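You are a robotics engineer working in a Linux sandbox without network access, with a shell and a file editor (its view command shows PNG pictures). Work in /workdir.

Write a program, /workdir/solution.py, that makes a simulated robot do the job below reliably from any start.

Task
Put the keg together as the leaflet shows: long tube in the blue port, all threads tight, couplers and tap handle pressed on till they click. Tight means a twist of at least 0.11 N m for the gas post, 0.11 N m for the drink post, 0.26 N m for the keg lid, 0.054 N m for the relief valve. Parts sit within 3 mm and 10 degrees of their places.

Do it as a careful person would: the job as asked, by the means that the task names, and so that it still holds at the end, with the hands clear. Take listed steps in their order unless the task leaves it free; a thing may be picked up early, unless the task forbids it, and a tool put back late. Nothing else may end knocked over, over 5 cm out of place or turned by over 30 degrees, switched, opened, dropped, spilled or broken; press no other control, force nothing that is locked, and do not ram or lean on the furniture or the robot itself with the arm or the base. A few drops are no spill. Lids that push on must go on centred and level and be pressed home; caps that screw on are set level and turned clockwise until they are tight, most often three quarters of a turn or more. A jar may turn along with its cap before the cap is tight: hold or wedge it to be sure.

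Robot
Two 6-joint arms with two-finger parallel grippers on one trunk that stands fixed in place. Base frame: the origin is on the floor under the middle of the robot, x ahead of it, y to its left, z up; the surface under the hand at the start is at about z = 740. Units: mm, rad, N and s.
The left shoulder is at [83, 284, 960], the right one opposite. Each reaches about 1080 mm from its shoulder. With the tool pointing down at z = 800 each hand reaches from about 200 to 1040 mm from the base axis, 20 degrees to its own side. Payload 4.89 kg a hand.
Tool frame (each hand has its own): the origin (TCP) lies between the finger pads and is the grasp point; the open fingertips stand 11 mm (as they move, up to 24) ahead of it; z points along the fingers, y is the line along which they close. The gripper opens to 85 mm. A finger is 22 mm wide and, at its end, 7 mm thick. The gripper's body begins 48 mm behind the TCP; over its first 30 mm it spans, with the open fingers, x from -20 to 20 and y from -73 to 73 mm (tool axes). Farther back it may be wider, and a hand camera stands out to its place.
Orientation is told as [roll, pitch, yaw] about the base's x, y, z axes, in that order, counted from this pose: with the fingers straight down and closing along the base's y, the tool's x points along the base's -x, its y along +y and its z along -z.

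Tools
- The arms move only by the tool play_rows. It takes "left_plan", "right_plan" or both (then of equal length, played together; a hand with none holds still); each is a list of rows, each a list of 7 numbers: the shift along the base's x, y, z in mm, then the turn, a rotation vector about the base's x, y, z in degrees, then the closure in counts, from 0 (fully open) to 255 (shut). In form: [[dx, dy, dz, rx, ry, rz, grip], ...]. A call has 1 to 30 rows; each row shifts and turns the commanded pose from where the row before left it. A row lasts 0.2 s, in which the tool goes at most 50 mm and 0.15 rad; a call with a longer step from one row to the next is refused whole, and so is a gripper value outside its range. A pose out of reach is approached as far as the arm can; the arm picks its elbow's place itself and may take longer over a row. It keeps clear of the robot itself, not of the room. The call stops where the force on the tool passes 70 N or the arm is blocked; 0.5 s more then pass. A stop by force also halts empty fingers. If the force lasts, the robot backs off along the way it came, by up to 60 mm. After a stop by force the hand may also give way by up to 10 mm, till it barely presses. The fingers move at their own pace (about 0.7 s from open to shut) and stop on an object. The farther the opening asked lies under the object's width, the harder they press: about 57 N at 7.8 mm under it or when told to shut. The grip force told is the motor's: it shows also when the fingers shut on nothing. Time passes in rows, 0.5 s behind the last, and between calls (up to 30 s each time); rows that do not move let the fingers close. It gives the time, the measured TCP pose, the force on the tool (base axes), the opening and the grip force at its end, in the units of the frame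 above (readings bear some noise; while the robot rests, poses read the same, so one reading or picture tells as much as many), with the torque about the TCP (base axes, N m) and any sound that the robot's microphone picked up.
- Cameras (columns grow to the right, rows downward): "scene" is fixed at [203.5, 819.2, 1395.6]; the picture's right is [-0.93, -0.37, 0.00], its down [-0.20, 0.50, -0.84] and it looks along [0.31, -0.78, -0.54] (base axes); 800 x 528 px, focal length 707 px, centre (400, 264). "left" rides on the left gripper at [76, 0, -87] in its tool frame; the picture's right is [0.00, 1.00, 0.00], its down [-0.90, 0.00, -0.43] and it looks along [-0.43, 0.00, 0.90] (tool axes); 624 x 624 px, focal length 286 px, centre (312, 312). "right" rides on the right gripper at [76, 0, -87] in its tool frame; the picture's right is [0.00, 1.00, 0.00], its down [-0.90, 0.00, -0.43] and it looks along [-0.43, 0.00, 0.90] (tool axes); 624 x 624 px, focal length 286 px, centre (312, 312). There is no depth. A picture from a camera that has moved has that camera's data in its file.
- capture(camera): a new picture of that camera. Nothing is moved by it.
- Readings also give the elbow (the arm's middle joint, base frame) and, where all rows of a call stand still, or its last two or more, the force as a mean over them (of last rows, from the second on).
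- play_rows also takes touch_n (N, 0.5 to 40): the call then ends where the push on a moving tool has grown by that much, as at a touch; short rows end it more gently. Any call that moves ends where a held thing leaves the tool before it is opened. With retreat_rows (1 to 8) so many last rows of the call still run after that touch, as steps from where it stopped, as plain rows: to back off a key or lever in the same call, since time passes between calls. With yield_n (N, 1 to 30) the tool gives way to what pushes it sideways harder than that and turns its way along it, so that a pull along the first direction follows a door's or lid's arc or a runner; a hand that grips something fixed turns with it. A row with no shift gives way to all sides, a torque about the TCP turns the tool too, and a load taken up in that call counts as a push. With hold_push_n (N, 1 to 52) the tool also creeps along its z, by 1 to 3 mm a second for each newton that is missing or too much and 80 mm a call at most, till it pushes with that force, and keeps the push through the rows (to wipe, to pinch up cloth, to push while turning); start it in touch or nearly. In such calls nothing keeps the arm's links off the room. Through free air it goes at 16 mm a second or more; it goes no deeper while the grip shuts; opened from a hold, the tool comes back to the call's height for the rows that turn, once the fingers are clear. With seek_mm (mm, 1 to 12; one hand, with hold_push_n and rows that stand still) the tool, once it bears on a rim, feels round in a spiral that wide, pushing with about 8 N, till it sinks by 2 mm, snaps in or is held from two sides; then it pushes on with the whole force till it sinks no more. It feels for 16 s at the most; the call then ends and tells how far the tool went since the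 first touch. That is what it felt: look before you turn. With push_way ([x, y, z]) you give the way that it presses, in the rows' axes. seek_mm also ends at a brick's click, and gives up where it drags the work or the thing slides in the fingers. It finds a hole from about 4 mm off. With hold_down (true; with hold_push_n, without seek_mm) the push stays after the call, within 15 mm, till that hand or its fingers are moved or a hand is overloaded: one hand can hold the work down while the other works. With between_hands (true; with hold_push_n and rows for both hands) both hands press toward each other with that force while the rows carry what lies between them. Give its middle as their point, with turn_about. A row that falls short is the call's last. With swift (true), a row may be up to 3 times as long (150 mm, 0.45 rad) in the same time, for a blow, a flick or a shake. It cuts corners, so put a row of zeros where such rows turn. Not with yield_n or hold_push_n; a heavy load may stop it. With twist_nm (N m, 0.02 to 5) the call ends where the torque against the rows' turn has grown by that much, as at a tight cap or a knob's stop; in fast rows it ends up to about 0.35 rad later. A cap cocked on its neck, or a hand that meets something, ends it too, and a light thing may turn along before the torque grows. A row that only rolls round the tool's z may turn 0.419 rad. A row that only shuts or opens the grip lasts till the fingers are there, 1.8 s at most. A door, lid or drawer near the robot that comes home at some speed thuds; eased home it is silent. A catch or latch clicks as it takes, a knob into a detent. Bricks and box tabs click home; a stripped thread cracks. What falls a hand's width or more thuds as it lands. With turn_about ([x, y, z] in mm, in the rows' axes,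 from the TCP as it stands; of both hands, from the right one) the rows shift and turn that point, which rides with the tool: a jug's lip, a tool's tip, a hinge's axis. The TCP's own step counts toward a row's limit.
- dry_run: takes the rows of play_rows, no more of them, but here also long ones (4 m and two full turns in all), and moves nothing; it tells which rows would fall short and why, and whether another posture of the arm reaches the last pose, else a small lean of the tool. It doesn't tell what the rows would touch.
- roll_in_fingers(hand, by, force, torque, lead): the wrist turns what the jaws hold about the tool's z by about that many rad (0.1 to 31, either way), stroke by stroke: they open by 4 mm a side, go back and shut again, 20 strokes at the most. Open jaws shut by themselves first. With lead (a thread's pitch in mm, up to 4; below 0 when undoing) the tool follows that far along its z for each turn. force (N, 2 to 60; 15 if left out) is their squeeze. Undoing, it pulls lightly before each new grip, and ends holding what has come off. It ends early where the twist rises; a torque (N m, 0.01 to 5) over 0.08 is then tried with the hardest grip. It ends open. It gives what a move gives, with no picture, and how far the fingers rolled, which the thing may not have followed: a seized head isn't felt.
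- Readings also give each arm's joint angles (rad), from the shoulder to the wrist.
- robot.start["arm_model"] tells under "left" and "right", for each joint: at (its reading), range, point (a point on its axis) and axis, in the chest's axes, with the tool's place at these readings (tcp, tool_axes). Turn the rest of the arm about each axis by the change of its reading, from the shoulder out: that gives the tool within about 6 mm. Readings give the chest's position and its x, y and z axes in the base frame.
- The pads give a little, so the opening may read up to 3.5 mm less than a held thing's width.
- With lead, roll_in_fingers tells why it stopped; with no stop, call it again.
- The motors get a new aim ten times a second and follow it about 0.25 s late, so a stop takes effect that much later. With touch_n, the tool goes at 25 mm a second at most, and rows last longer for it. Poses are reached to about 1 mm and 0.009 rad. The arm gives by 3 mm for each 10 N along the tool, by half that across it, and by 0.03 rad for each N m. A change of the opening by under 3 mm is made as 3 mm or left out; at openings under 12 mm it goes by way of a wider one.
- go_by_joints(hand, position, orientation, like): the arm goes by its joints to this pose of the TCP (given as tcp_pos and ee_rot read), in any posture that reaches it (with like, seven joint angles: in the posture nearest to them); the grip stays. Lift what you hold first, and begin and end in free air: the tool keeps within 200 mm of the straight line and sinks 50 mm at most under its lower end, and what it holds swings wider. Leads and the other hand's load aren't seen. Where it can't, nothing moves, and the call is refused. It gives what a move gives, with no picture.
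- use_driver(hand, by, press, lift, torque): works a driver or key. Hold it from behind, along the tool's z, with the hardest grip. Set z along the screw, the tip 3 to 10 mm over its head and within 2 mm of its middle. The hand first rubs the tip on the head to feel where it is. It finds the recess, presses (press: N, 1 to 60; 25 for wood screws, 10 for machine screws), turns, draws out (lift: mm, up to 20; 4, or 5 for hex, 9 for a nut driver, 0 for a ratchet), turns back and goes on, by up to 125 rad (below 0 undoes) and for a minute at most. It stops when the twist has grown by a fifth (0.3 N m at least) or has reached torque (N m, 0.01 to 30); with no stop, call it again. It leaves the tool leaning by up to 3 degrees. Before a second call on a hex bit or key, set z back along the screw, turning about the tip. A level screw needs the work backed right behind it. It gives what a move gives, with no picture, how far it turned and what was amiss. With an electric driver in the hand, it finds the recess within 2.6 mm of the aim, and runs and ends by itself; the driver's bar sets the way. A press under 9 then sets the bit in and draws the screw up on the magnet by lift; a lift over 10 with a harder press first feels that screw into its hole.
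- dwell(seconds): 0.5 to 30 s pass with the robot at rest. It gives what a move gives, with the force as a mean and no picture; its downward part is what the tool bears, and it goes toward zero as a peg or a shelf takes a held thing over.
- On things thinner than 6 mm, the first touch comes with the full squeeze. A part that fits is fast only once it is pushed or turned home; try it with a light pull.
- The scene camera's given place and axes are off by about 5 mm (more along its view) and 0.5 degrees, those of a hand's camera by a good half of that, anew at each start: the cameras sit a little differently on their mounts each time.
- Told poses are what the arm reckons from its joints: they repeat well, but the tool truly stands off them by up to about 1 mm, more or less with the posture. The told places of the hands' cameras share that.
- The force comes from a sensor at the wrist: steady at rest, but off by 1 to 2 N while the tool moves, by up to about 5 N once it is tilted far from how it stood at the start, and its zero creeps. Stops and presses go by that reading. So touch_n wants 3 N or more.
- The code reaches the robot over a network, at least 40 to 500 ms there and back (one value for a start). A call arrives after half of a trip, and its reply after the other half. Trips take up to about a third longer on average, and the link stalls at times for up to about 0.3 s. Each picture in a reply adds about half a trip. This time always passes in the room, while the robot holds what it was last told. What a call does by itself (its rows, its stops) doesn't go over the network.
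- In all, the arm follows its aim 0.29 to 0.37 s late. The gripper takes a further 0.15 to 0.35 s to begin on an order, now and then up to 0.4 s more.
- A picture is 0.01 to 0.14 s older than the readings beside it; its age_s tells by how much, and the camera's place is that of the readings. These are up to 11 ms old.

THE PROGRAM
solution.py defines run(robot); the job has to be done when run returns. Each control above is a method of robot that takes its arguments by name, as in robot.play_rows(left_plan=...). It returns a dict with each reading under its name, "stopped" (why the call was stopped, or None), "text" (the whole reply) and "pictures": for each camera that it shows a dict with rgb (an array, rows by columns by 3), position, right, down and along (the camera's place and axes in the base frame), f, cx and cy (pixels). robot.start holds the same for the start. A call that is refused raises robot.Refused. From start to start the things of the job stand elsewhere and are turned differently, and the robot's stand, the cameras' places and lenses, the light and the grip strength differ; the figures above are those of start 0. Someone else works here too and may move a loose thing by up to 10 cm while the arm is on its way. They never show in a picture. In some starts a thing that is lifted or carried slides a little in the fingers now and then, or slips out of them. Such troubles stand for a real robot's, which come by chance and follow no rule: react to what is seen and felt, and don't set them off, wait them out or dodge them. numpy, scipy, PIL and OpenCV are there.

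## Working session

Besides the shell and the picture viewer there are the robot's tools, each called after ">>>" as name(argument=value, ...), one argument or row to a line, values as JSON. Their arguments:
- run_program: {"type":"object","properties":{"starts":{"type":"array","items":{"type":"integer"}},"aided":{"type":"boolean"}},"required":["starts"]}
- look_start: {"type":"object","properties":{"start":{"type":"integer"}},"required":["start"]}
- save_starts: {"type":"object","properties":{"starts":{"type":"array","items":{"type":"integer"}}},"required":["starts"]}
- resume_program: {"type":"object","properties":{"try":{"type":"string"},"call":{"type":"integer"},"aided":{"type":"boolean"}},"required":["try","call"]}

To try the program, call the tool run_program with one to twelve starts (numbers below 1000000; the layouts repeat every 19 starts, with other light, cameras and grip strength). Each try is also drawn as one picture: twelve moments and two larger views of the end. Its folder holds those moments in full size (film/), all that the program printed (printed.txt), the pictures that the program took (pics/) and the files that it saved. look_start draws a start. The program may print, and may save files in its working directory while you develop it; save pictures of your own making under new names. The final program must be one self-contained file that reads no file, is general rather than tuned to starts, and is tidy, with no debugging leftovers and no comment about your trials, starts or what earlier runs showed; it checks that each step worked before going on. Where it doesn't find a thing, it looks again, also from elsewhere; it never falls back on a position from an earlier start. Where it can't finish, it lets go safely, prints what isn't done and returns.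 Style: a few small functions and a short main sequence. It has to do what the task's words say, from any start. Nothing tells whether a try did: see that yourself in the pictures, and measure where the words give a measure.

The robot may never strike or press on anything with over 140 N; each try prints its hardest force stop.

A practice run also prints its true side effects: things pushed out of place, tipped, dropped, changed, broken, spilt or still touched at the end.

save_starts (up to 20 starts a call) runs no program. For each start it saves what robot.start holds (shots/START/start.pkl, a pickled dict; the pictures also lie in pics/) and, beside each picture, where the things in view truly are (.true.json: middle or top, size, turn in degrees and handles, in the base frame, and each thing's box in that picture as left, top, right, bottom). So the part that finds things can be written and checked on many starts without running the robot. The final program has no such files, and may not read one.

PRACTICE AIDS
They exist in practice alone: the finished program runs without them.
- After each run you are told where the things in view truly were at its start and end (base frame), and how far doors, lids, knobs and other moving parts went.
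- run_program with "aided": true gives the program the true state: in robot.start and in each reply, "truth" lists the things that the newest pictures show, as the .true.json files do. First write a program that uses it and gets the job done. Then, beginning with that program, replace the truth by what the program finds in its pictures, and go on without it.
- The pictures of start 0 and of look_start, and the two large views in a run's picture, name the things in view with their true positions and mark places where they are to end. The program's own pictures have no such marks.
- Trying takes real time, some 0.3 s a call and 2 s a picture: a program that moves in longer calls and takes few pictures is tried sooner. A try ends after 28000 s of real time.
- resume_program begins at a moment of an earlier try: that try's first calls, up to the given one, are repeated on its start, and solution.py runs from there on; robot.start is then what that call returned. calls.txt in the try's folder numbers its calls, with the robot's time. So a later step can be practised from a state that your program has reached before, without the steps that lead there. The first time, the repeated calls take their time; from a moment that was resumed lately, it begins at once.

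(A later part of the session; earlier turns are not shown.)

```bash
cd /workdir; cat src/a_geom.py src/b_fit.py src/c_parts.py
```

```text
"""Assemble the tapped keg with two arms.  Lengths are in mm, forces in N, poses are 4 x 4 matrices."""
import copy
import functools
import itertools

import cv2
import numpy as np
from scipy import ndimage
from scipy.spatial.transform import Rotation

TABLE = 740.0
X, Y, Z = np.eye(3)
inv = np.linalg.inv
norm = np.linalg.norm


# ---------------------------------------------------------------- poses

def shift(x=0.0, y=0.0, z=0.0):
    pose = np.eye(4)
    pose[:3, 3] = x, y, z
    return pose


def twist(move):
    """The pose that a shift and a rotation vector (six numbers) lead to."""
    pose = shift(*move[:3])
    pose[:3, :3] = cv2.Rodrigues(np.array(move[3:], float))[0]
    return pose


def turn(axis, degrees):
    return twist([0, 0, 0, *(np.radians(degrees) * axis)])


def rotvec(pose):
    return Rotation.from_matrix(pose[:3, :3]).as_rotvec()


def step_between(start, end):
    """The shift and the rotation vector, in the base's axes, that lead from one pose to another."""
    return np.r_[end[:3, 3] - start[:3, 3], rotvec(end @ inv(start))]


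def stepped(pose, step):
    moved = twist([0, 0, 0, *step[3:]]) @ pose
    moved[:3, 3] = pose[:3, 3] + step[:3]
    return moved


def apply(pose, points):
    return np.asarray(points) @ pose[:3, :3].T + pose[:3, 3]


def about(point, rotation):
    return shift(*point) @ rotation @ shift(*-np.asarray(point))


def raised(pose, height):
    return shift(z=height) @ pose


def heading(vector):
    return np.degrees(np.arctan2(vector[1], vector[0]))


def stands(pose):
    return pose[2, 2] > 0.9


def grid(*axes):
    return np.stack(np.meshgrid(*axes, indexing="ij"), -1).reshape(-1, len(axes)).astype(float)


def tool_down(place, yaw=0.0):
    return shift(*place) @ turn(Z, yaw) @ turn(Y, 180)


# ---------------------------------------------------------------- shapes and how they are fitted to pictures

class Lathe:
    """A turned solid, given by its outline as (radius, height) corners, counter-clockwise."""
    CELL = 0.2

    def __init__(self, outline, pose=np.eye(4), lines=()):
        self.outline, self.pose, self.drawn = np.array(outline, float), pose, True
        self.circles = [c for c in [*outline, *lines] if c[0] > 0]
        self.flanks = [(a, b) for a, b in zip(outline, outline[1:]) if b[1] - a[1] >= 2]
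        self.low = self.outline[:, 1].min() - 1
        cells = np.round((self.outline - [0, self.low]) / self.CELL).astype(np.int32)
        solid = cv2.fillPoly(np.zeros(cells.max(0)[::-1] + 3, np.uint8), [cells], 1)
        self.core = cv2.erode(solid, np.ones((3, 3))).astype(bool)

    def contains(self, points):
        p = apply(inv(self.pose), points)
        row = np.clip((p[..., 2] - self.low) / self.CELL + 0.5, 0, self.core.shape[0] - 1)
        column = np.minimum(np.hypot(p[..., 0], p[..., 1]) / self.CELL + 0.5, self.core.shape[1] - 1)
        return self.core[row.astype(int), column.astype(int)]

    def edges(self, eye, gap):
        """Points and tangents of the rims, and of the flanks' outlines as seen from the eye."""
        eye = apply(inv(self.pose), eye)
        points, tangents = [], []
        for r, h in self.circles:
            a = np.linspace(0, 2 * np.pi, int(np.clip(2 * np.pi * r / gap, 12, 90)), endpoint=False)
            points.append(np.c_[r * np.cos(a), r * np.sin(a), h + 0 * a])
            tangents.append(np.c_[-np.sin(a), np.cos(a), 0 * a])
        for (r0, h0), (r1, h1) in self.flanks:
            cosine = (r0 + (r1 - r0) / (h1 - h0) * (eye[2] - h0)) / max(np.hypot(*eye[:2]), 1e-6)
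            count = int(np.clip((h1 - h0) / gap, 2, 40))
            for side in (-1, 1) if abs(cosine) < 1 else ():
                a = np.arctan2(eye[1], eye[0]) + side * np.arccos(cosine)
                foot, head = (np.array([r * np.cos(a), r * np.sin(a), h]) for r, h in ((r0, h0), (r1, h1)))
                points.append(foot + np.outer((np.arange(count) + 0.5) / count, head - foot))
                tangents.append(np.tile((head - foot) / norm(head - foot), (count, 1)))
        return apply(self.pose, np.vstack(points)), np.vstack(tangents) @ self.pose[:3, :3].T


class Nut(Lathe):
    """A six-sided ring with one of its flats towards x."""

    def __init__(self, bore, flat, height):
        super().__init__([(bore, 0), (flat, 0), (flat, height), (bore, height)])
        a = np.radians(np.arange(30, 400, 60))
        low, high = (np.c_[np.cos(a), np.sin(a), 0 * a] * flat / np.cos(a[0]) + [0, 0, z] for z in (0, height))
        self.lines = [*zip(low, low[1:]), *zip(high, high[1:]), *zip(low[1:], high[1:])]
        self.circles, self.flanks = [(bore, 0)], []

    def edges(self, eye, gap):
        points, tangents = ([a] for a in super().edges(eye, gap))
        for start, end in apply(self.pose, self.lines):
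            points.append(np.linspace(start, end, int(norm(end - start) / gap) + 3)[1:-1])
            tangents.append(np.tile((end - start) / norm(end - start), (len(points[-1]), 1)))
        return np.vstack(points), np.vstack(tangents)


def placed(shape, pose, drawn=True):
    """A shape (a list of solids) moved to a pose.  One that is not drawn has no edges and only hides others."""
    solids = [copy.copy(solid) for solid in shape]
    for solid in solids:
        solid.pose, solid.drawn = pose @ solid.pose, drawn
    return solids


def skin(shape, pose):
    """Points all over a shape's outside."""
    eyes = 900 * np.array([X, Y, X + Y, X - Y])
    return apply(pose, np.vstack([solid.edges(eye, 2)[0] for solid in shape for eye in apply(solid.pose, eyes)]))


NARROW, WIDE = (4, 3, 2, 1.5, 1.5), (10, 8, 6, 4, 3, 2, 1.5, 1.5)    # how far edges are sought, round by round (px)
SIGHT = np.r_[0.6:8:0.8, 9:30:2, 32:110:5]                           # where a line of sight is tested for things in it


def visible_edges(shape, eye, gap):
    points, tangents = (np.vstack(a) for a in zip(*(solid.edges(eye, gap) for solid in shape if solid.drawn)))
    rays = (eye - points) / norm(eye - points, axis=1, keepdims=True)
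    path = points[:, None] + SIGHT[:, None] * rays[:, None]
    seen = ~np.any([solid.contains(path).any(1) for solid in shape], 0)
    return points[seen], tangents[seen]


class View:
    """One picture of a hand camera.  `camera` is the pose that the robot tells for it."""

    def __init__(self, picture):
        self.image = cv2.GaussianBlur(picture["rgb"].astype(np.float32), (0, 0), 0.7)
        self.focal, self.centre = picture["f"], np.array([picture["cx"], picture["cy"]]) - 0.5
        self.camera = shift(*picture["position"])
        axes = np.array([picture["right"], picture["down"], picture["along"]]).T
        self.camera[:3, :3] = Rotation.from_matrix(axes).as_matrix()
        self.usable = np.pad(np.ones(np.subtract(self.image.shape[:2], 6), np.uint8), 3)

    def pixels(self, points):
        """Where points given in the camera's frame fall in the picture."""
        return self.centre + self.focal * points[..., :2] / np.maximum(points[..., 2:], 1.0)

    def ignore(self, points):
        """Leave out the pixels that a body with these corners (in the base frame) covers."""
        outline = cv2.convexHull(np.int32(np.round(self.pixels(apply(inv(self.camera), points)))))
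        cv2.fillConvexPoly(self.usable, outline, 0)


def sample(image, pixels):
    flat = pixels.reshape(-1, pixels.shape[-2], 2).astype(np.float32)
    values = cv2.remap(image, flat, None, cv2.INTER_LINEAR)
    return values.reshape(pixels.shape[:-1] + image.shape[2:])


def match_edges(view, shape, pose, span):
    """Pair the edges of a shape (posed in the camera's frame) with the picture's edges within `span` pixels."""
    points, tangents = visible_edges(shape, inv(pose)[:3, 3], 2.5 * norm(pose[:3, 3]) / view.focal)
    at = view.pixels(apply(pose, points))
    along = view.pixels(apply(pose, points + 0.1 * tangents)) - at
    along /= norm(along, axis=1, keepdims=True) + 1e-9
    across = along[:, ::-1] * [1, -1]
    steps = np.arange(-span - 1, span + 1.01, 0.5)
    comb = at[:, None, None] + steps[:, None, None] * across[:, None, None] + [[-1], [0], [1]] * along[:, None, None]
    colours = sample(view.image, comb.reshape(len(at), -1, 2)).reshape(len(at), -1, 3, 3).mean(2)
    slope = norm(colours[:, 2:] - colours[:, :-2], axis=2)
    level = colours[:, 2:-2].mean(2) + 25
    before, here, after = slope[:, :-2], slope[:, 1:-1], slope[:, 2:]
    strength = np.where((here >= before) & (here > after), here / (here + 0.12 * level), 0)
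    offsets = steps[2:-2] + 0.25 * (before - after) / np.minimum(before - 2 * here + after, -1e-6)
    merit = strength * np.exp(-(steps[2:-2] / span) ** 2)
    best = np.arange(len(at)), merit.argmax(1)
    offset = np.clip(offsets[best], -span, span)
    keep = sample(view.usable, at[None])[0] > 0
    return points[keep], across[keep], (at + offset[:, None] * across)[keep], strength[best][keep], offset[keep]


def fit(shape, views, place, spread, spans=NARROW, start=None):
    """Find the numbers x for which place(x, view), the shape's pose in each camera's frame, suits the pictures.

    `spread` tells how far each number is expected to lie from zero.  Gives x and the share of edges that agree.
    """
    spread = np.array(spread, float)
    x = np.zeros(len(spread)) if start is None else np.array(start, float)
    for span in spans:
        matches = [match_edges(view, shape, place(x, view), span) for view in views]
        strength = np.concatenate([m[3] for m in matches])

        def misses(x):
            return np.concatenate([((view.pixels(apply(place(x, view), m[0])) - m[2]) * m[1]).sum(1)
                                   for view, m in zip(views, matches)])

        miss = misses(x)
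        slopes = np.array([(misses(x + step) - miss) / 1e-3 for step in np.diag(spread * 1e-3)]).T
        step = np.zeros(len(x))
        for _ in range(4):
            weight = strength ** 2 / (1 + ((miss + slopes @ step) / (0.3 * span)) ** 2)
            weighted = slopes.T * weight
            step = -np.linalg.solve(weighted @ slopes + np.eye(len(x)), weighted @ miss + x / spread)
        x = x + step * spread
    agree = strength * np.exp(-0.5 * ((miss + slopes @ step) / 0.7) ** 2)
    return x, agree.sum() / (len(agree) + 5)


def search(shape, views, place, spread, strides, spans=NARROW, start=None):
    """Like `fit`, but a fit that begins a stride away in one of the numbers takes over if it is clearly better."""
    best = fit(shape, views, place, spread, spans, start)
    strides = [sign * size * way for size, way in zip(strides, np.eye(len(spread))) if size for sign in (-1, 1)]
    for _ in range(3 if strides else 0):
        rivals = [fit(shape, views, place, spread, start=best[0] + stride) for stride in strides]
        rival = max(rivals, key=lambda result: result[1])
        if rival[1] < best[1] + 0.025:
            break
        best = rival
    return best

# ---------------------------------------------------------------- the keg and its parts (z runs up from a part's foot)

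def rod(start, end, radius):
    """A round bar between two points of a part's x-z plane."""
    (x0, z0), (x1, z1) = start, end
    length, lean = np.hypot(x1 - x0, z1 - z0), np.degrees(np.arctan2(x1 - x0, z1 - z0))
    return Lathe([(0, 0), (radius, 0), (radius, length), (0, length)], shift(x0, 0, z0) @ turn(Y, lean))


def tube(length):
    head = length - 8.7
    return [Lathe([(0, 0), (4, 0), (4, head), (7, head), (7, length), (5.3, length), (5.3, head + 2), (0, head + 2)])]


KEG_TOP, PORT_TOP, NECK_TOP, KEG_RADIUS = 125.0, 141.5, 147.0, 88.5
BLUE, RED = 62.1, -62.1                      # the ports' places along the keg's x
KEG = [Lathe([(0, 0), (87, 0), (87, 121), (83.5, KEG_TOP), (23.9, KEG_TOP), (23.9, NECK_TOP), (19.9, NECK_TOP - 1),
              (19.9, 0.5), (0, 0.5)])]
KEG += [Lathe([(5.4, 100), (7.9, 100), (7.9, PORT_TOP), (5.4, PORT_TOP)], shift(x), lines=[(18, KEG_TOP)])
        for x in (BLUE, RED)]
POPPET = [Lathe([(0, 0), (4.3, 0), (4.3, 23.8), (2.5, 23.8), (2.5, 27.5), (0, 27.5)], lines=[(4.3, 19)])]
POST = [Lathe([(0, 12.3), (11, 12.3), (11, 26.4), (8.4, 26.4), (8.4, 42), (5.2, 42), (5.2, 30), (0, 30)],
              lines=[(8.4, 35.7)]), Nut(8.3, 11.6, 12.3)]
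GASKET = [Lathe([(16, 0), (19.6, 0), (19.6, 7.6), (24, 7.6), (24, 9.7), (16, 9.7)])]
LID = [Lathe([(25, 0), (28.5, 0), (27.7, 21.4), (5, 21.4), (5, 29.5), (0, 29.5), (0, 17), (25, 17)])]
VALVE = [Lathe([(6.4, 0), (9.7, 0), (9.7, 19.3), (2.2, 20), (2.2, 24.8), (0, 24.8), (0, 11), (6.4, 11)])]
VALVE_ENDS = [Lathe([(0, 15), (2.2, 15), (2.2, 24.8), (0, 24.8)], lines=[(5.4, 1)])]
COUPLER = [(0, 18), (8.6, 18), (8.6, 1.6), (15.4, 0), (15.4, 15.7), (13, 15.7), (13, 42), (11, 44)]
GAS_COUPLER = [Lathe(COUPLER + [(0, 44)]), rod((10, 32), (29.6, 32), 4)]
TAP_COUPLER = [Lathe(COUPLER + [(3.5, 44), (3.5, 55), (0, 55)]),
               rod((10, 29.4), (37, 29.4), 4.9), rod((40.5, 27.6), (45.8, 13.1), 4.9)]
HANDLE = [Lathe([(4.6, 0), (8.8, 0), (8.8, 11.8), (8, 19.8), (11, 49.6), (8, 52), (0, 52), (0, 12), (4.6, 12)])]


def lying(height, droop=0, roll=0):
    """The pose of a part on its side; `height` is that of the middle of its foot."""
    return shift(z=height) @ turn(Y, 90 + droop) @ turn(Z, roll)


def toppled(shape, *tilts):
    """The poses of a part that touches the table with its axis tilted by these angles."""
    return [raised(turn(Y, tilt), -skin(shape, turn(Y, tilt))[:, 2].min()) for tilt in tilts]


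class Kind:
    """What is known about a part beforehand.

    tint: its redness, blueness and brightness against the mat.  level: the height that shows it best when it stands.
    rests: how it is laid out; falls: how else it may come to rest.  top: how far down the fingertips reach when it is
    held from above, and its width there.  foot: how far up the fingers reach when it is held from the side, and its
    width there.  wall: for a ring, the radius at which it is pinched.  sway: by how many degrees it may swing sideways
    in the fingers; such a part hangs far out of them.  telltale: the edges that show which way it points.
    """

    def __init__(self, name, shape, tint, level, rests, falls, top, foot=None, wall=0, sway=0, telltale=None):
        self.name, self.shape, self.tint, self.level = name, shape, np.array(tint), level
        self.rests, self.falls, self.top, self.foot, self.wall, self.sway = rests, falls, top, foot, wall, sway
        self.telltale = telltale + placed(shape[:1], np.eye(4), drawn=False) if telltale else shape
        self.length = shape[0].outline[:, 1].max()
        self.round, self.spouted = len(shape) == 1, len(shape) > 1 and not isinstance(shape[1], Nut)

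    def mark(self, pose):
        """The point on the part's axis by which it is sought."""
        return apply(pose, [0, 0, self.level if stands(pose) else self.length / 2])

    def is_handy(self, pose):
        """Whether it can be brought to the keg from this pose: it stands, or it lies and has a foot to be held by."""
        return stands(pose) or self.foot is not None and abs(pose[2, 2]) < 0.5


STEEL, UPRIGHT = (0.12, -0.12, 0.1), [np.eye(4)]
LONG_TUBE = Kind("long tube", tube(138.6), STEEL, 138.6,
                 [shift(z=4)], [lying(4, -1.3), lying(36, 12), lying(4, -14)], (131, 14), (85, 8), sway=0.5)
SHORT_TUBE = Kind("short tube", tube(56.5), STEEL, 56.5,
                  UPRIGHT, [lying(4, -3.6), lying(56.5, 90)], (49, 14), (38, 8), sway=0.5)
SPRUNG_POPPET = Kind("poppet", POPPET, (0.16, -0.24, 0.2), 23.8, UPRIGHT, [lying(4.3)], (13, 8.6), (10.5, 8.6))
DRINK_POST = Kind("drink post", POST, (-0.2, 0.22, -0.1), 26.4, [lying(11.5, 3)], UPRIGHT, (15, 22), (12, 27))
GAS_POST = Kind("gas post", POST, (0.76, -0.21, -0.2), 26.4, [lying(11.5, 3)], UPRIGHT, (15, 22), (12, 27))
NECK_GASKET = Kind("gasket", GASKET, (0.52, -0.63, 0.05), 10,
                   UPRIGHT, toppled(GASKET, 35, 65, 115, 145, 180), (5.5, 12), wall=17.8)
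KEG_LID = Kind("lid", LID, (0.12, -0.11, 0.45), 22, UPRIGHT, toppled(LID, 35, 60, 92, 130, 161), (10, 57))
RELIEF_VALVE = Kind("relief valve", VALVE, (0.27, -0.87, 0), 19, [lying(10)], UPRIGHT, (10.5, 20), (8, 20),
                    telltale=VALVE_ENDS)
GREY_COUPLER = Kind("gas coupler", GAS_COUPLER, (0.14, -0.14, 0.05), 38,
                    [lying(16.4, 4, -68), lying(16.4, 4, 68)], toppled(GAS_COUPLER, 0, 180), (20, 26), (15, 30),
                    telltale=GAS_COUPLER[1:])
BLACK_COUPLER = Kind("tap coupler", TAP_COUPLER, (0.14, -0.14, -0.6), 36,
                     [lying(16.4, 4, -72), lying(16.4, 4, 72)], UPRIGHT, (20, 26), (15, 30), telltale=TAP_COUPLER[1:])
TAP_HANDLE = Kind("tap handle", HANDLE, (0.37, -0.35, -0.3), 50,
                  [lying(8.6, -3)], UPRIGHT, (30, 22), (16, 17.5), sway=3)


class Step:
    """A part's place on the keg.  The heights are those of its foot: on meeting the keg, at rest on it, and home."""

    def __init__(self, kind, x, meets, rests, home=None, thread=None, spin=0):
        self.kind, self.x, self.meets, self.rests, self.home = kind, x, meets, rests, home or rests
        self.thread, self.spin = thread, spin                # a thread's pitch, and the twist (N m) that is tight

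    def pose(self, height):
        return shift(self.x, 0, height) @ turn(Z, self.spin)


STEPS = [Step(LONG_TUBE, BLUE, 142, 12.8),
         Step(SHORT_TUBE, RED, 142, 94.8),
         Step(SPRUNG_POPPET, BLUE, 152, 143),
         Step(SPRUNG_POPPET, RED, 152, 143),
         Step(DRINK_POST, BLUE, 170, 133, 129, thread=(1.5, 0.11)),
         Step(GAS_POST, RED, 170, 133, 129, thread=(1.5, 0.11)),
         Step(NECK_GASKET, 0, 147, 140),
         Step(KEG_LID, 0, 150, 143, 134, thread=(3, 0.26)),
         Step(RELIEF_VALVE, 0, 164, 160, 155.5, thread=(1.5, 0.054)),
         Step(GREY_COUPLER, RED, 171, 157.7, 155.7, spin=90),
         Step(BLACK_COUPLER, BLUE, 171, 157.7, 155.7, spin=-90),
         Step(TAP_HANDLE, BLUE, 211, 201.7, 200)]
```

```bash
cd /workdir; cat src/d_arm.py src/e_find.py
```

```text
# ---------------------------------------------------------------- one arm

CRUISE = 1055.0                              # the fingers cross the table at this height
GAPE, SQUEEZE = 12.0, 5.5                    # how much wider than a part they open, and how much narrower they shut
PLAY = np.repeat([0.5, 0.0045], 3)           # how closely they follow their aim


class Trouble(Exception):
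    """Something did not go as planned."""


def reach_of_tips(opening):
    """How far the fingertips stand ahead of the TCP."""
    return 10.6 + 55 * (np.cos(np.arcsin(opening / 114.3 - 0.091)) - 0.757)


class Arm:
    JOINTS = [0, 1, 3, 4, 5, 6]

    def __init__(self, robot, name):
        self.robot, self.name = robot, name
        self.side = 1 if name == "left" else -1
        model, chest = robot.start["arm_model"][name], robot.start["chest position"]
        self.rest, self.limits, self.pivots, self.axes = (
            np.array(model[key], float)[self.JOINTS] for key in ("at", "range", "point", "axis"))
        self.pivots += chest
        self.axes /= norm(self.axes, axis=1, keepdims=True)
        self.tool = shift(*np.add(model["tcp"], chest))
        self.tool[:3, :3] = Rotation.from_matrix(np.transpose(model["tool_axes"])).as_matrix()
        self.mount = np.eye(4)           # how the camera sits off its told place
        self.aim, self.counts = None, 0
        self.sounds = []
        self.read(robot.start)

    def read(self, reply):
        """Take in a reply.  The aim is the pose last commanded, which the tool follows only to within a small step."""
        self.reply = reply
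        self.pose = shift(*reply[self.name + "_tcp_pos"])
        self.pose[:3, :3] = Rotation.from_euler("xyz", reply[self.name + "_ee_rot"]).as_matrix() * [-1, 1, -1]
        self.force = np.array(reply[self.name + "_wrist_force"], float)
        self.torque = reply[self.name + "_moment"][2]
        self.width, self.squeeze = reply[self.name + "_gripper_width"], reply[self.name + "_grasp_force"]
        self.sounds.append(str(reply.get("heard")))
        self.joints = np.array(reply[self.name + "_joint angles"], float)[self.JOINTS]
        lag = np.zeros(6) if self.aim is None or reply.get("stopped") else step_between(self.pose, self.aim)
        self.aim = stepped(self.pose, np.clip(lag, -PLAY, PLAY))
        return reply

    def forward(self, joints):
        """The tool's pose, and each joint's pivot and axis, at these angles."""
        pose, pivots, axes = np.eye(4), [], []
        for pivot, axis, angle in zip(self.pivots, self.axes, joints - self.rest):
            pivots.append(apply(pose, pivot))
            axes.append(pose[:3, :3] @ axis)
            pose = pose @ shift(*pivot) @ twist([0, 0, 0, *(angle * axis)]) @ shift(*-pivot)
        return pose @ self.tool, np.array(pivots), np.array(axes)

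    def solve(self, target):
        """Joint angles for a pose in the arm's usual posture, or None."""
        joints = self.rest.copy()
        for _ in range(40):
            pose, pivots, axes = self.forward(joints)
            miss = step_between(pose, target) / [300, 300, 300, 1, 1, 1]
            if norm(miss) < 1e-3:
                joints[5] = (joints[5] + np.pi) % (2 * np.pi) - np.pi
                inside = np.all((joints > self.limits[:, 0] + 0.05) & (joints < self.limits[:, 1] - 0.05))
                return joints if inside else None
            slopes = np.c_[np.cross(axes, pose[:3, 3] - pivots) / 300, axes].T
            change = slopes.T @ np.linalg.solve(slopes @ slopes.T + 1e-3 * np.eye(6), miss)
            joints += change * min(1, 0.6 / np.abs(change).max())
        return None

    def rows_to(self, target, pace, count=1):
        """Rows that take the TCP along a straight line while the wrist turns the way its joints allow."""
        whole = step_between(self.aim, target)
        count = int(np.ceil(max(count, norm(whole[:3]) / pace, norm(whole[3:]) / 0.13)))
        turns = [whole[3:] / count] * count
        if norm(whole[3:]) > 0.3:
            goal = self.solve(target)
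            if goal is None:
                raise Trouble(f"the {self.name} arm cannot reach its goal")
            count = max(count, int(np.ceil(np.abs(goal - self.joints)[3:].sum() / 0.13)))
            between = [self.forward(joints)[0] for joints in np.linspace(self.joints, goal, count + 1)[1:-1]]
            turns = [step_between(a, b)[3:] for a, b in zip([self.aim, *between], [*between, target])]
            if max(map(norm, turns)) > 0.145:
                return self.rows_to(target, pace, count + 3)
        return [[*whole[:3] / count, *np.degrees(angles), self.counts] for angles in turns]

    def can_travel(self, target):
        """Whether the way across and down to a pose is in reach and clear of the robot itself."""
        above = raised(target, max(0, CRUISE - target[2, 3]))
        goal = self.solve(above)
        if goal is None:
            return False
        midway = self.forward((self.joints + goal) / 2)[0]
        midway[:3, 3] = (self.aim + above)[:3, 3] / 2
        steps = [step_between(a, b) for a, b in itertools.pairwise([self.aim, midway, above, target])]
        rows = [[*step[:3].tolist(), *np.degrees(step[3:]).tolist(), self.counts] for step in steps]
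        return "fall short" not in self.robot.dry_run(**{self.name + "_plan": rows})["text"]

    def play(self, rows, **options):
        """Play rows; tells why they were stopped, if they were."""
        for first in range(0, len(rows), 30):
            plan = [[float(value) for value in row] for row in rows[first:first + 30]]
            for row in plan:
                self.aim = stepped(self.aim, [*row[:3], *np.radians(row[3:6])])
            if self.read(self.robot.play_rows(**{self.name + "_plan": plan}, **options))["stopped"]:
                return self.reply["stopped"]
        return None

    def move(self, target, pace=40):
        """Go to a pose through free air."""
        for _ in range(3):
            if np.all(np.abs(step_between(self.pose, target)) < 1.2 * PLAY):
                return
            stop = self.play(self.rows_to(target, pace))
            if stop:
                raise Trouble(f"the {self.name} arm was stopped: {stop}")
        if norm(self.pose[:3, 3] - target[:3, 3]) > 3:
            raise Trouble(f"the {self.name} arm fell short of its goal")

    def feel(self, target, newtons, pace=5):
        """Go towards a pose until something is touched; tells whether it was."""
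        return self.play(self.rows_to(target, pace), touch_n=newtons) is not None

    def jaws(self, opening):
        self.counts = int(np.clip(round(255 * (1 - opening / 85)), 0, 255))
        self.play([[0, 0, 0, 0, 0, 0, self.counts]])

    def grips(self):
        return self.squeeze > 2 and self.width > 3

    def look(self):
        view = View(self.robot.capture(camera=self.name)["pictures"][self.name])
        view.camera = view.camera @ self.mount
        for box in gripper_boxes(self.width)[:-2]:
            view.ignore(apply(self.pose, grid(*box)))
        return view

    def lower(self, target, what, pace=5):
        """Go to a pose close to things, touching nothing."""
        if self.feel(target, 6, pace) and norm(self.pose[:3, 3] - target[:3, 3]) > 2.5:
            raise Trouble(f"the fingers met something at the {what}")

    def travel(self, target, height=CRUISE):
        """Go up to a height, across and down to a pose."""
        height = max(height, target[2, 3], self.pose[2, 3])
        self.move(raised(self.aim, height - self.aim[2, 3]))
        self.move(raised(target, height - target[2, 3]))
        self.move(target)

    def park(self):
        self.travel(tool_down([420, 560 * self.side, CRUISE]))

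    def withdraw(self):
        """Loosen the grip, draw the fingers back and park."""
        if self.grips():
            self.jaws(self.width + GAPE)
        if self.pose[2, 2] > -0.85:
            self.move(self.pose @ shift(z=-70))
        self.park()


def gripper_boxes(opening):
    """The gripper and its camera as boxes in the tool's frame: ranges along x, y and z."""
    tip, pad = reach_of_tips(opening), opening / 2
    boxes = []
    for side in (-1, 1):
        boxes += [((-11.5, 11.5), (side * (pad - 0.5), side * (pad + 8)), (tip - 38, tip)),
                  ((-14, 14), (side * pad, side * (pad + 28)), (tip - 58, tip - 36)),
                  ((-20, 20), (side * min(pad, 8), side * (pad / 3 + 59)), (-90, -48)),
                  ((-20, 20), (side * (pad - 2), side * (pad + 14)), (-55, tip - 44))]
    return boxes + [((-38, 38), (-45, 45), (-150, -76)), ((-45, 45), (-45, 45), (-250, -150)),
                    ((40, 100), (-30, 30), (-130, -78))]
# ---------------------------------------------------------------- finding things in the pictures

CORNER, SIZE = np.array([140.0, -620.0]), (760, 1060)     # the plan of the table, one pixel to the millimetre
SEEN, KEG_SEEN = 0.28, 0.33                               # a thing is there if this share of its edges agrees


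def plan(view, image, level):
    """An image of a view, laid out on the level plane at this height: rows run along x, columns along y."""
    lens = np.array([[view.focal, 0, view.centre[0]], [0, view.focal, view.centre[1]], [0, 0, 1]])
    warp = lens @ (inv(view.camera) @ shift(*CORNER, level))[:3, [1, 0, 3]]
    return cv2.warpPerspective(image, warp, SIZE[::-1], flags=cv2.INTER_LINEAR | cv2.WARP_INVERSE_MAP)


def cells(points):
    """The rows and columns of the plan that lie under points."""
    return tuple(np.clip(np.round(np.asarray(points)[..., :2] - CORNER).astype(int), 0, np.subtract(SIZE, 1)).T)


def near(points, distance):
    """The part of the plan within a distance of what some points enclose."""
    outline = cv2.convexHull(np.int32(np.c_[cells(points)[::-1]]))
    free = cv2.fillConvexPoly(np.ones(SIZE, np.uint8), outline, 0)
    return cv2.distanceTransform(free, cv2.DIST_L2, cv2.DIST_MASK_PRECISE) <= distance


def study(view):
    """Give a view its tints (redness, blueness and brightness against the mat, which is the bluest large thing in
    sight) and a weight for each pixel that favours the ones which look straight down."""
    colour = np.log(view.image + 8) @ np.float32([[1, 0, 1 / 3], [-1, -1, 1 / 3], [0, 1, 1 / 3]])
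    spots = view.pixels(apply(inv(view.camera), grid(np.arange(220, 800, 8), np.arange(-500, 300, 8), [TABLE])))[None]
    seen = sample(colour, spots)[sample(view.usable, spots) > 0]
    blue = seen @ [-1, 1, 0]
    view.tints = colour - np.median(seen[blue >= np.percentile(blue, 70)], 0)
    rows, columns = np.indices(view.usable.shape)
    rays = np.dstack([columns - view.centre[0], rows - view.centre[1], 0 * rows + view.focal]) @ view.camera[:3, :3].T
    view.steep = np.float32(np.exp(-5 * (rays[..., 0] ** 2 + rays[..., 1] ** 2) / np.minimum(rays[..., 2], -1) ** 2))
    return view


def likeness(tint, wanted):
    """From 1 where a tint is as wanted to 0 where it is far from that."""
    red, blue = wanted[:2] / (wanted[:2] @ wanted[:2])
    scales = np.array([[red, blue, 0], [blue, -red, 0], [0, 0, 1]]) / [0.45, 0.3, 0.4]
    misses = (tint - np.float32(wanted)) @ np.float32(scales)
    return np.exp(-0.5 * np.einsum("...i,...i", misses, misses))


def mosaic(views, level):
    """What the views agree on at one height: the edges' directions (as doubled angles), and the tints."""
    total, weights = np.zeros(SIZE + (5,), np.float32), np.full(SIZE + (1,), 0.02, np.float32)
    for view in views:
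        image = plan(view, np.log(view.image + 25), level)
        weight = plan(view, view.steep * view.usable, level)[..., None]
        gx, gy = (cv2.Sobel(image, cv2.CV_32F, dx, 1 - dx, scale=1 / 8) for dx in (0, 1))
        xx, xy, yy = (np.einsum("ijk,ijk->ij", a, b) for a, b in ((gx, gx), (gx, gy), (gy, gy)))
        edges = np.dstack([xx - yy, 2 * xy]) / (xx + yy + 0.03 ** 2)[..., None]
        total += weight * np.dstack([edges, plan(view, view.tints, level)])
        weights += weight
    return np.split(total / weights, [2], axis=2)


def stencil(shape, pose, level):
    """Three kernels for a shape seen from above: its edges near one height as `mosaic` gives them, and its body."""
    points, tangents = visible_edges(shape, apply(inv(pose), [0, 0, 600]), 0.7)
    points, tangents = apply(pose, points), tangents @ pose[:3, :3].T
    weight = np.exp(-((points[:, 2] - level) / 8) ** 2) * norm(tangents[:, :2], axis=1)
    angle = 2 * np.arctan2(tangents[:, 0], -tangents[:, 1])
    half = int(np.abs(points[:, :2]).max()) + 11
    across = np.arange(-half, half + 1)
    edges = np.zeros((len(across), len(across), 2), np.float32)
    np.add.at(edges, tuple(np.round(points[:, :2] + half).astype(int).T),
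              weight[:, None] * np.c_[np.cos(angle), np.sin(angle)] / weight.sum())
    room = apply(inv(pose), grid(across, across, level + np.arange(-6, 16, 1.5)))
    body = np.any([solid.contains(room) for solid in shape], 0).reshape(len(across), len(across), -1).any(2)
    gap = ndimage.distance_transform_edt(~body)
    around = (gap > 4) & (gap < 10)
    return cv2.split(np.dstack([cv2.GaussianBlur(edges, (0, 0), 0.8), body / body.sum() - around / around.sum()]))


def laid(kind, rest, place, yaw):
    """The pose of a part that rests on the table in some way, with its mark over a place."""
    return shift(*place[:2], TABLE) @ turn(Z, yaw) @ shift(*-kind.mark(rest)[:2]) @ rest


def guesses(kind, views, rest, odds):
    """The poses that suit the outline and tint of a part which rests in some way, weighted by the odds on the plan."""
    found, level = [], kind.mark(rest)[2]
    edges, tint = mosaic(views, TABLE + level)
    layers = [*cv2.split(edges), likeness(tint, kind.tint)]
    yaws = [0] if kind.round and abs(rest[2, 2]) > 0.99 else range(0, 360, min(12, int(600 / kind.length)))
    for crosswise in (0, 1):
        best = best_yaw = np.zeros(SIZE)
        for yaw in (yaw for yaw in yaws if yaw // 90 % 2 == crosswise):
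            kernels = stencil(kind.shape, raised(laid(kind, rest, (0, 0), yaw), -TABLE), level)
            cosine, sine, contrast = (cv2.filter2D(layer, -1, kernel) for layer, kernel in zip(layers, kernels))
            score = odds * (cosine + sine) * np.sqrt(np.maximum(contrast, 0) + 0.04)
            best, best_yaw = np.maximum(best, score), np.where(score > best, yaw, best_yaw)
        for at in map(tuple, np.argwhere((best == ndimage.maximum_filter(best, 25)) & (best > 0.02))):
            found.append((best[at], laid(kind, rest, CORNER + at, best_yaw[at])))
    return sorted(found, key=lambda guess: -guess[0])[:8]


def refine(shape, pose, views, spread, strides=()):
    """Fit a pose to the views.  `spread`: how far it may be off along, and in rad about, the base's axes."""
    x, agreement = search(shape, views, lambda x, view: inv(view.camera) @ stepped(pose, x), spread, strides)
    return stepped(pose, x), agreement


def refine_on_table(kind, pose, views, strides=()):
    """Fit a part's pose to the views as it rests or, if that suits them badly, as it may lean on something."""
    spin = 0.003 if kind.round and abs(pose[2, 2]) > 0.99 else 0.15
    resting = refine(kind.shape, pose, views, [2, 2, 0.3, 0.003, 0.003, spin], strides)
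    if resting[1] > SEEN + 0.05:
        return resting
    points = skin(kind.shape, np.eye(4))

    def leaning(x):
        return raised(stepped(pose, x), TABLE - apply(stepped(pose, x), points)[:, 2].min())

    x, agreement = search(kind.shape, views, lambda x, view: inv(view.camera) @ leaning(x),
                          [2, 2, 1, 0.2, 0.2, spin], strides, WIDE[2:])
    return max(resting, (leaning(x), agreement - 0.06), key=lambda result: result[1])


def pointing(kind, pose, views):
    """How well the edges that show which way a part points agree with the views."""
    return refine(kind.telltale, pose, views, [1e-4] * 6)[1]


def spun(kind, pose, views):
    """A part's pose, turned about its axis till its spout, if it has one, is where the views show it."""
    if not kind.spouted:
        return pose
    merits = {angle: pointing(kind, pose @ turn(Z, angle), views) - abs(angle) / 1000 for angle in range(-24, 25)}
    return pose @ turn(Z, max(merits, key=merits.get))


def steepness(view, point):
    """How well a view looks down on a point."""
    return sample(view.steep * view.usable, view.pixels(apply(inv(view.camera), [[point]]))).item()


def locate(kind, views, rest, odds):
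    """The poses at which a part that rests in some way may be, each with its merit."""
    for score, pose in guesses(kind, views, rest, odds):
        seeing = sorted(views, key=lambda view: -steepness(view, kind.mark(pose)))
        pose, agreement = refine_on_table(kind, pose, seeing[:4])
        merit = score * (agreement - 0.15)
        if merit > 0.006:
            yield merit, pose


def find_keg(views):
    """The keg's rough pose: its place from the rims on its top, its turn from the blue and the red disc."""
    edges, tint = mosaic(views, TABLE + KEG_TOP)
    x, y = np.indices((181, 181)) - 90
    angle, radius = np.arctan2(y, x), np.hypot(x, y)
    rims = np.exp(-((radius - 85) / 3) ** 2) + np.exp(-((radius - 22) / 3) ** 2)
    score = sum(cv2.filter2D(edges[..., i], -1, rims * wave(2 * angle)) for i, wave in enumerate((np.cos, np.sin)))
    centre = CORNER + np.unravel_index(np.argmax(score), SIZE)
    blue, spots = tint @ [-1, 1, 0], grid(*[range(-28, 29)] * 2, [0])
    disc, around = norm(spots, axis=1) < 18, norm(spots, axis=1) > 20

    def suits(pose):
        ports = [blue[cells(apply(pose, spots + [x, 0, 0]))] for x in (BLUE, RED)]
        return np.diff([port[around].mean() - port[disc].mean() for port in ports])[0]

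    return max((shift(*centre, TABLE) @ turn(Z, yaw) for yaw in range(0, 360, 2)), key=suits)


def bare_mat(view):
    red, blue, bright = cv2.split(cv2.blur(view.tints, (3, 3)))
    mask = (abs(red - blue) < 0.15) & (abs(red + blue) < 0.09) & (bright > -1.3) & (view.image.max(2) < 240)
    labels, _ = ndimage.label(ndimage.binary_opening(mask & (view.usable > 0), iterations=2))
    return np.uint8((labels > 0) & (np.bincount(labels.ravel())[labels] > 1500))


def carve(views, keg):
    """The mat's extent on the plan, and how high things may stand on each spot.

    Wherever a view shows bare mat, the air on the way to it is free.  Near and to the left of the mat all is low.
    """
    mats = [bare_mat(view) for view in views]
    heights = np.full(SIZE, 280, np.float32)
    for level in [*range(272, 60, -8), *range(60, -1, -4)]:
        heights[np.any([plan(view, mat, TABLE + level) for view, mat in zip(views, mats)], 0)] = level
    row, column = cells(keg[:3, 3])
    front = max(np.flatnonzero((heights[:row] == 0).mean(1) < 0.15), default=0)
    left = column + min(np.flatnonzero((heights[:, column:] == 0).mean(0) < 0.05), default=SIZE[1])
    mat = np.zeros(SIZE, bool)
    mat[front + 12:, :left - 12] = True
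    return mat, TABLE + np.where(mat, heights, np.clip(2 * ndimage.distance_transform_edt(~mat) - 60, 0, 60))
```

```bash
cd /workdir; cat src/f_bench.py
```

```text
# ---------------------------------------------------------------- the table, and where the hands have room

HOVER = 120.0            # a grasp is approached from this far back
ATTEMPTS = 12


class Loose:
    """A part that is not yet on the keg: where it was seen and, while it is held, by which arm and how."""

    def __init__(self, kind, pose):
        self.kind, self.pose = kind, pose
        self.arm = self.grip = None                      # the grip is the part's pose in the tool's frame

    def resembles(self, kind, pose):
        alike = kind is self.kind and stands(pose) == stands(self.pose)
        return alike and norm(kind.mark(pose) - kind.mark(self.pose)) < 10


class Bench:
    """The two arms and what is known about the table."""

    def __init__(self, robot):
        self.arms = [Arm(robot, "left"), Arm(robot, "right")]
        self.built = list(KEG)           # the solids of the keg as far as it is put together
        self.seated = []                 # those of a part that is set on it but not yet known to be home
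        self.fast = False                # whether that part has clicked or got tight
        self.loose, self.duds = [], []   # the parts on the table, and those that could not be picked up
        self.keg = self.mat = self.ground = None

    def other(self, arm):
        return self.arms[arm is self.arms[0]]

    def park(self):
        for arm in self.arms:
            arm.park()

    def survey(self, kinds, attempt):
        """Look the whole table over: the keg, parts of these kinds, and all that is in the way.

        After the first attempt the views are taken from other places, and parts may have fallen.
        """
        views = {arm: sweep(arm, (0, 50, -50)[attempt % 3]) for arm in self.arms}
        self.keg = find_keg(sum(views.values(), []))
        for arm in self.arms:
            self.calibrate(arm, views[arm])
        views = sum(views.values(), [])
        for view in views:
            view.ignore(skin(KEG[:1], self.keg))
        self.mat, self.ground = carve(views, self.keg)
        self.ground[near(self.keg[:3, 3], KEG_RADIUS + 8)] = TABLE
        self.find_parts(kinds, views, fallen=attempt > 0)

    def find_parts(self, kinds, views, fallen):
        """Note the likeliest pose of each part, the big ones first.  Parts lie on the mat, around the keg."""
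        away = norm(np.indices(SIZE).T + CORNER - self.keg[:2, 3], axis=2).T
        odds = cv2.blur(np.float32(self.ground == TABLE), (61, 61)) * (away > KEG_RADIUS) * np.exp(-(away / 440) ** 6)
        beyond = ndimage.distance_transform_edt(~self.mat)
        self.loose = []
        for kind in sorted(set(kinds), key=lambda kind: (-kind.top[1], -kind.length, -kind.tint[0])):
            found = [(merit * 0.4 ** sum(dud.resembles(kind, pose) for dud in self.duds), pose)
                     for rest in kind.rests + (kind.falls if fallen else [])
                     for merit, pose in locate(kind, views, rest, odds * (beyond < 14 - kind.length / 10))]
            found.sort(key=lambda guess: -guess[0])
            log("found", kind, found)
            apart = (pose for _, pose in found if odds[cells(kind.mark(pose))] > 0)
            for pose in itertools.islice(apart, kinds.count(kind)):
                self.loose.append(Loose(kind, pose))
                odds[near(skin(kind.shape, pose), 4)] = 0
                if not (kind is LONG_TUBE and stands(pose)):
                    self.ground[near(skin(kind.shape, pose), 12)] = TABLE

    def calibrate(self, arm, far_views):
        """Find the keg and the camera's true seat on the gripper together, from views all round the keg."""
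        shape, views = self.built + self.seated, []
        top = skin(shape, self.keg)[:, 2].max()
        for yaw, height in ((0, 115), (0, 50), (90, 50), (-90, 50), (-165, 50)):
            arm.travel(tool_down([*self.keg[:2, 3], top + height], arm.side * yaw), 0 if views else CRUISE)
            views.append(arm.look())
        arm.park()

        def keg(x):
            return self.keg @ twist([x[6], x[7], 0, 0, 0, x[8]])

        def place(x, view):
            return inv(view.camera @ twist(x[:6])) @ keg(x)

        spread = [3, 3, 3, 0.006, 0.006, 0.006, 5, 5, 0.05]
        x, _ = fit(KEG[:1], views, place, spread, (16, 12, *WIDE))
        x, agreement = search(shape, views, place, spread, (3, 3, 4, 0, 0, 0, 3, 3, 0.05), WIDE, x)
        log("cal", agreement, x)
        if agreement < KEG_SEEN:
            raise Trouble("the keg is not where it was seen")
        arm.mount, self.keg = arm.mount @ twist(x[:6]), keg(x)
        for view in far_views:
            view.camera = view.camera @ twist(x[:6])

    def heights(self, but=None):
        """How high things stand on the plan, leaving out one loose part."""
        heights = self.ground.copy()
        heights[near(self.keg[:3, 3], KEG_RADIUS)] = TABLE + KEG_TOP
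        things = [(part.kind.shape, part.pose) for part in self.loose if part is not but]
        for shape, pose in things + [(self.built, self.keg)]:
            points = skin(shape, pose)
            np.maximum.at(heights, cells(points), points[:, 2])
        return heights

    def free_spots(self, outline=np.zeros((1, 3))):
        """Places in reach of both hands, first those at which points set round them have most bare mat about them."""
        bare = (self.heights() < TABLE + 5) & self.mat & ~near(self.keg[:3, 3], KEG_RADIUS + 20)
        spots, room = grid(range(310, 620, 10), range(-220, 230, 10), [TABLE]), ndimage.distance_transform_edt(bare)
        return sorted(spots, key=lambda spot: norm(spot[:2] - [460, 0]) / 10 - room[cells(spot + outline)].min())


def sweep(arm, aside):
    """Views of the arm's side of the table from above; the farthest look back from over the leaflets."""
    views = []
    for y, xs in zip((90, 280) if arm.side > 0 else (-100, -290, -480), itertools.cycle((1, -1))):
        for x in (300, 460, 620, 790)[::xs]:
            arm.travel(tool_down([x, y + aside, CRUISE], -150 * arm.side * (x > 700)))
            views.append(study(arm.look()))
    arm.park()
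    return views


def spread_out(heights, margin):
    return cv2.dilate(np.float32(heights), cv2.getStructuringElement(cv2.MORPH_ELLIPSE, (2 * margin + 1,) * 2))


@functools.cache
def gripper_points(opening):
    return np.vstack([grid(*(np.linspace(*ends, int(abs(ends[1] - ends[0]) / 7) + 2) for ends in box))
                      for box in gripper_boxes(opening)])


def is_clear(points, heights):
    return np.all(points[:, 2] > heights[cells(points)])


def arm_is_clear(arm, pose, heights):
    """Whether the arm reaches a pose with its forearm and wrist clear of all that stands on the table."""
    joints = arm.solve(pose)
    if joints is None:
        return False
    _, (_, _, elbow, forearm, wrist, _), axes = arm.forward(joints)
    ball = grid(*[np.linspace(-1, 1, 15)] * 2, [-0.2])
    ball = ball[norm(ball, axis=1) < 1]
    ball[:, 2] = -np.sqrt(1 - ball[:, 0] ** 2 - ball[:, 1] ** 2)
    links = [(elbow, forearm + 0.1 * (forearm - elbow)),
             (forearm, wrist + 20 * axes[3] * np.sign(axes[3] @ (wrist - forearm))),
             (wrist, apply(pose, [0, 0, -243]))]
    middles = np.vstack([np.linspace(*link, 12) for link in links])
    return is_clear((middles[:, None] + 52 * ball).reshape(-1, 3), heights)


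def from_above(kind, yaw=0, lean=0):
    """The tool's pose, in the part's frame, that holds it by its top."""
    tips, width = kind.top
    tool = tool_down([0, kind.wall, tips + reach_of_tips(width)])
    return turn(Z, yaw) @ about([0, 0, tips + 3], turn(Y, lean)) @ tool


def grounded(tool, width):
    """A tool's pose, drawn back along the fingers till their tips are above the table."""
    corners = apply(tool, grid((-11.5, 11.5), (-width / 2 - 15, width / 2 + 15), [reach_of_tips(width)]))
    return tool @ shift(z=min(0, (TABLE + 1.5 - corners[:, 2].min()) / tool[2, 2]))


def tilted(place, yaw, lean, roll):
    return tool_down(place, yaw) @ turn(X, roll) @ turn(Y, lean)


def both_ways(*sizes):
    return [0, *sizes, *(-size for size in sizes)]


def takings(kind, grip, margin=-0.5):
    """The ways, in the part's frame, in which a second hand can take it by its top without touching the first."""
    low, high = np.sort(gripper_boxes(kind.foot[1])).T.swapaxes(1, 2)
    for yaw in (90, -90, 60, -60, 120, -120, 0, 180) if not kind.spouted else (0, 180):
        points = apply(grip @ from_above(kind, yaw), gripper_points(kind.top[1] + GAPE))[:, None]
        if not np.all((points > low - margin) & (points < high + margin), 2).any():
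            yield from_above(kind, yaw)


def grasps(kind, pose):
    """The proper ways to take a part, each as cost, tool pose and width.  A lying part is taken by its foot."""
    if stands(pose):
        yaws = heading(pose[:3, 0]) - np.array([0, 180]) if kind.spouted else range(-180, 180, 15)
        for yaw, lean in itertools.product(yaws, both_ways(8, 16, 24)):
            yield abs(yaw) / 30 + abs(lean), pose @ from_above(kind, yaw - heading(pose[:3, 0]), lean), kind.top[1]
    elif kind.is_handy(pose):
        place, width = apply(pose, [0, 0, kind.foot[0] - 11]), kind.foot[1]
        for yaw, lean, roll in itertools.product((0, 180), both_ways(7, 14, 22), both_ways(5, 10, 15)):
            tool = grounded(tilted(place, heading(pose[:3, 2]) + yaw, lean, roll), width)
            tips = apply(tool, grid([0], (-width / 2, width / 2), [reach_of_tips(width)]))
            if tips[:, 2].max() < place[2] - 2 and any(True for _ in takings(kind, inv(tool) @ pose, 1.5)):
                yield yaw / 60 + abs(lean) + 1.5 * abs(roll), tool, width


def righted(kind, pose, tool):
    """The pose for setting a pinched part down: unless it is handy, turned as far upright as the hand may lean."""
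    if kind.is_handy(pose):
        return pose
    grip, lean = inv(tool) @ pose, np.degrees(np.arcsin(tool[2, 0]))
    tool = max((tool @ turn(Y, goal - lean) for goal in range(-45, 46, 5)), key=lambda tool: (tool @ grip)[2, 2])
    points = np.vstack([skin(kind.shape, tool @ grip), apply(tool, gripper_points(60))])
    return raised(tool @ grip, TABLE - points[:, 2].min())


def pinches(kind, pose):
    """Makeshift ways to take a part, at any place and slant, that are good enough to move it or to turn it over."""
    points, middle = skin(kind.shape, pose), kind.length / 2
    if points[:, 2].max() > TABLE + 60:
        return
    alongs = [8] if stands(pose) else middle + np.array(both_ways(*range(8, int(middle), 16)))
    yaws = range(0, 360, 30 if kind.length < 60 else 180)
    leans = both_ways(8, 16, 24, 32) + ([] if kind.is_handy(pose) else [44, 54])
    for along, yaw, lean, roll in itertools.product(alongs, yaws, leans, both_ways(10, 20)):
        tool = tilted(apply(pose, [0, 0, along]), heading(pose[:3, 0 if stands(pose) else 2]) + yaw, lean, roll)
        tool = tool @ shift(lean / 6)
        x, y, _ = apply(inv(tool), points).T
        width = np.ptp(y[abs(x) < 14])
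        if width < 85 - GAPE:
            tool = grounded(tool @ shift(y=y[abs(x) < 14].min() + width / 2), width)
            x, y, z = apply(inv(tool), points).T
            touches = [z[(abs(x) < 10) & (side * y > width / 2 - 1)].min(initial=99) for side in (-1, 1)]
            bite = reach_of_tips(width) - max(touches)
            if bite > 0.5:
                risk = 40 * (yaw % 90 > 0) + 15 * max(0, 3 - bite) + abs(along - middle) / 2
                upright = righted(kind, pose, tool)[2, 2]
                yield risk + abs(lean) + 1.5 * abs(roll) - 200 * upright, tool, width


def choose(bench, part, ways):
    """Of some ways to take a part, the simplest with room to spare and the part in sight: arm, tool pose and width."""
    heights = bench.heights(but=part)
    rooms, options = {margin: spread_out(heights, margin) for margin in (12, 7, 3)}, []
    for cost, tool, width in ways(part.kind, part.pose):
        points = gripper_points(round(width + GAPE))
        hand = apply(tool, np.vstack([points - back * Z for back in (0, 40, 80, HOVER)]))
        sight = np.linspace(apply(tool, [0, 0, 35]), apply(tool, [76, 0, -87]), 30)
        if is_clear(hand, rooms[3]) and is_clear(sight[sight[:, 2] > TABLE + 45], rooms[3]):
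            cost -= 2 * max(margin for margin in rooms if is_clear(hand, rooms[margin]))
            options += [(cost + max(0, -arm.side * tool[1, 3] / 8), arm, tool, width) for arm in bench.arms]
    for cost, arm, tool, width in sorted(options, key=lambda option: option[0]):
        if arm_is_clear(arm, tool, rooms[3]) and arm.can_travel(tool):
            log("choice", part.kind.name, ways.__name__, arm.name, cost + 24, width, np.degrees(np.arcsin(tool[2, :2])))
            return arm, tool, width
    return None
```

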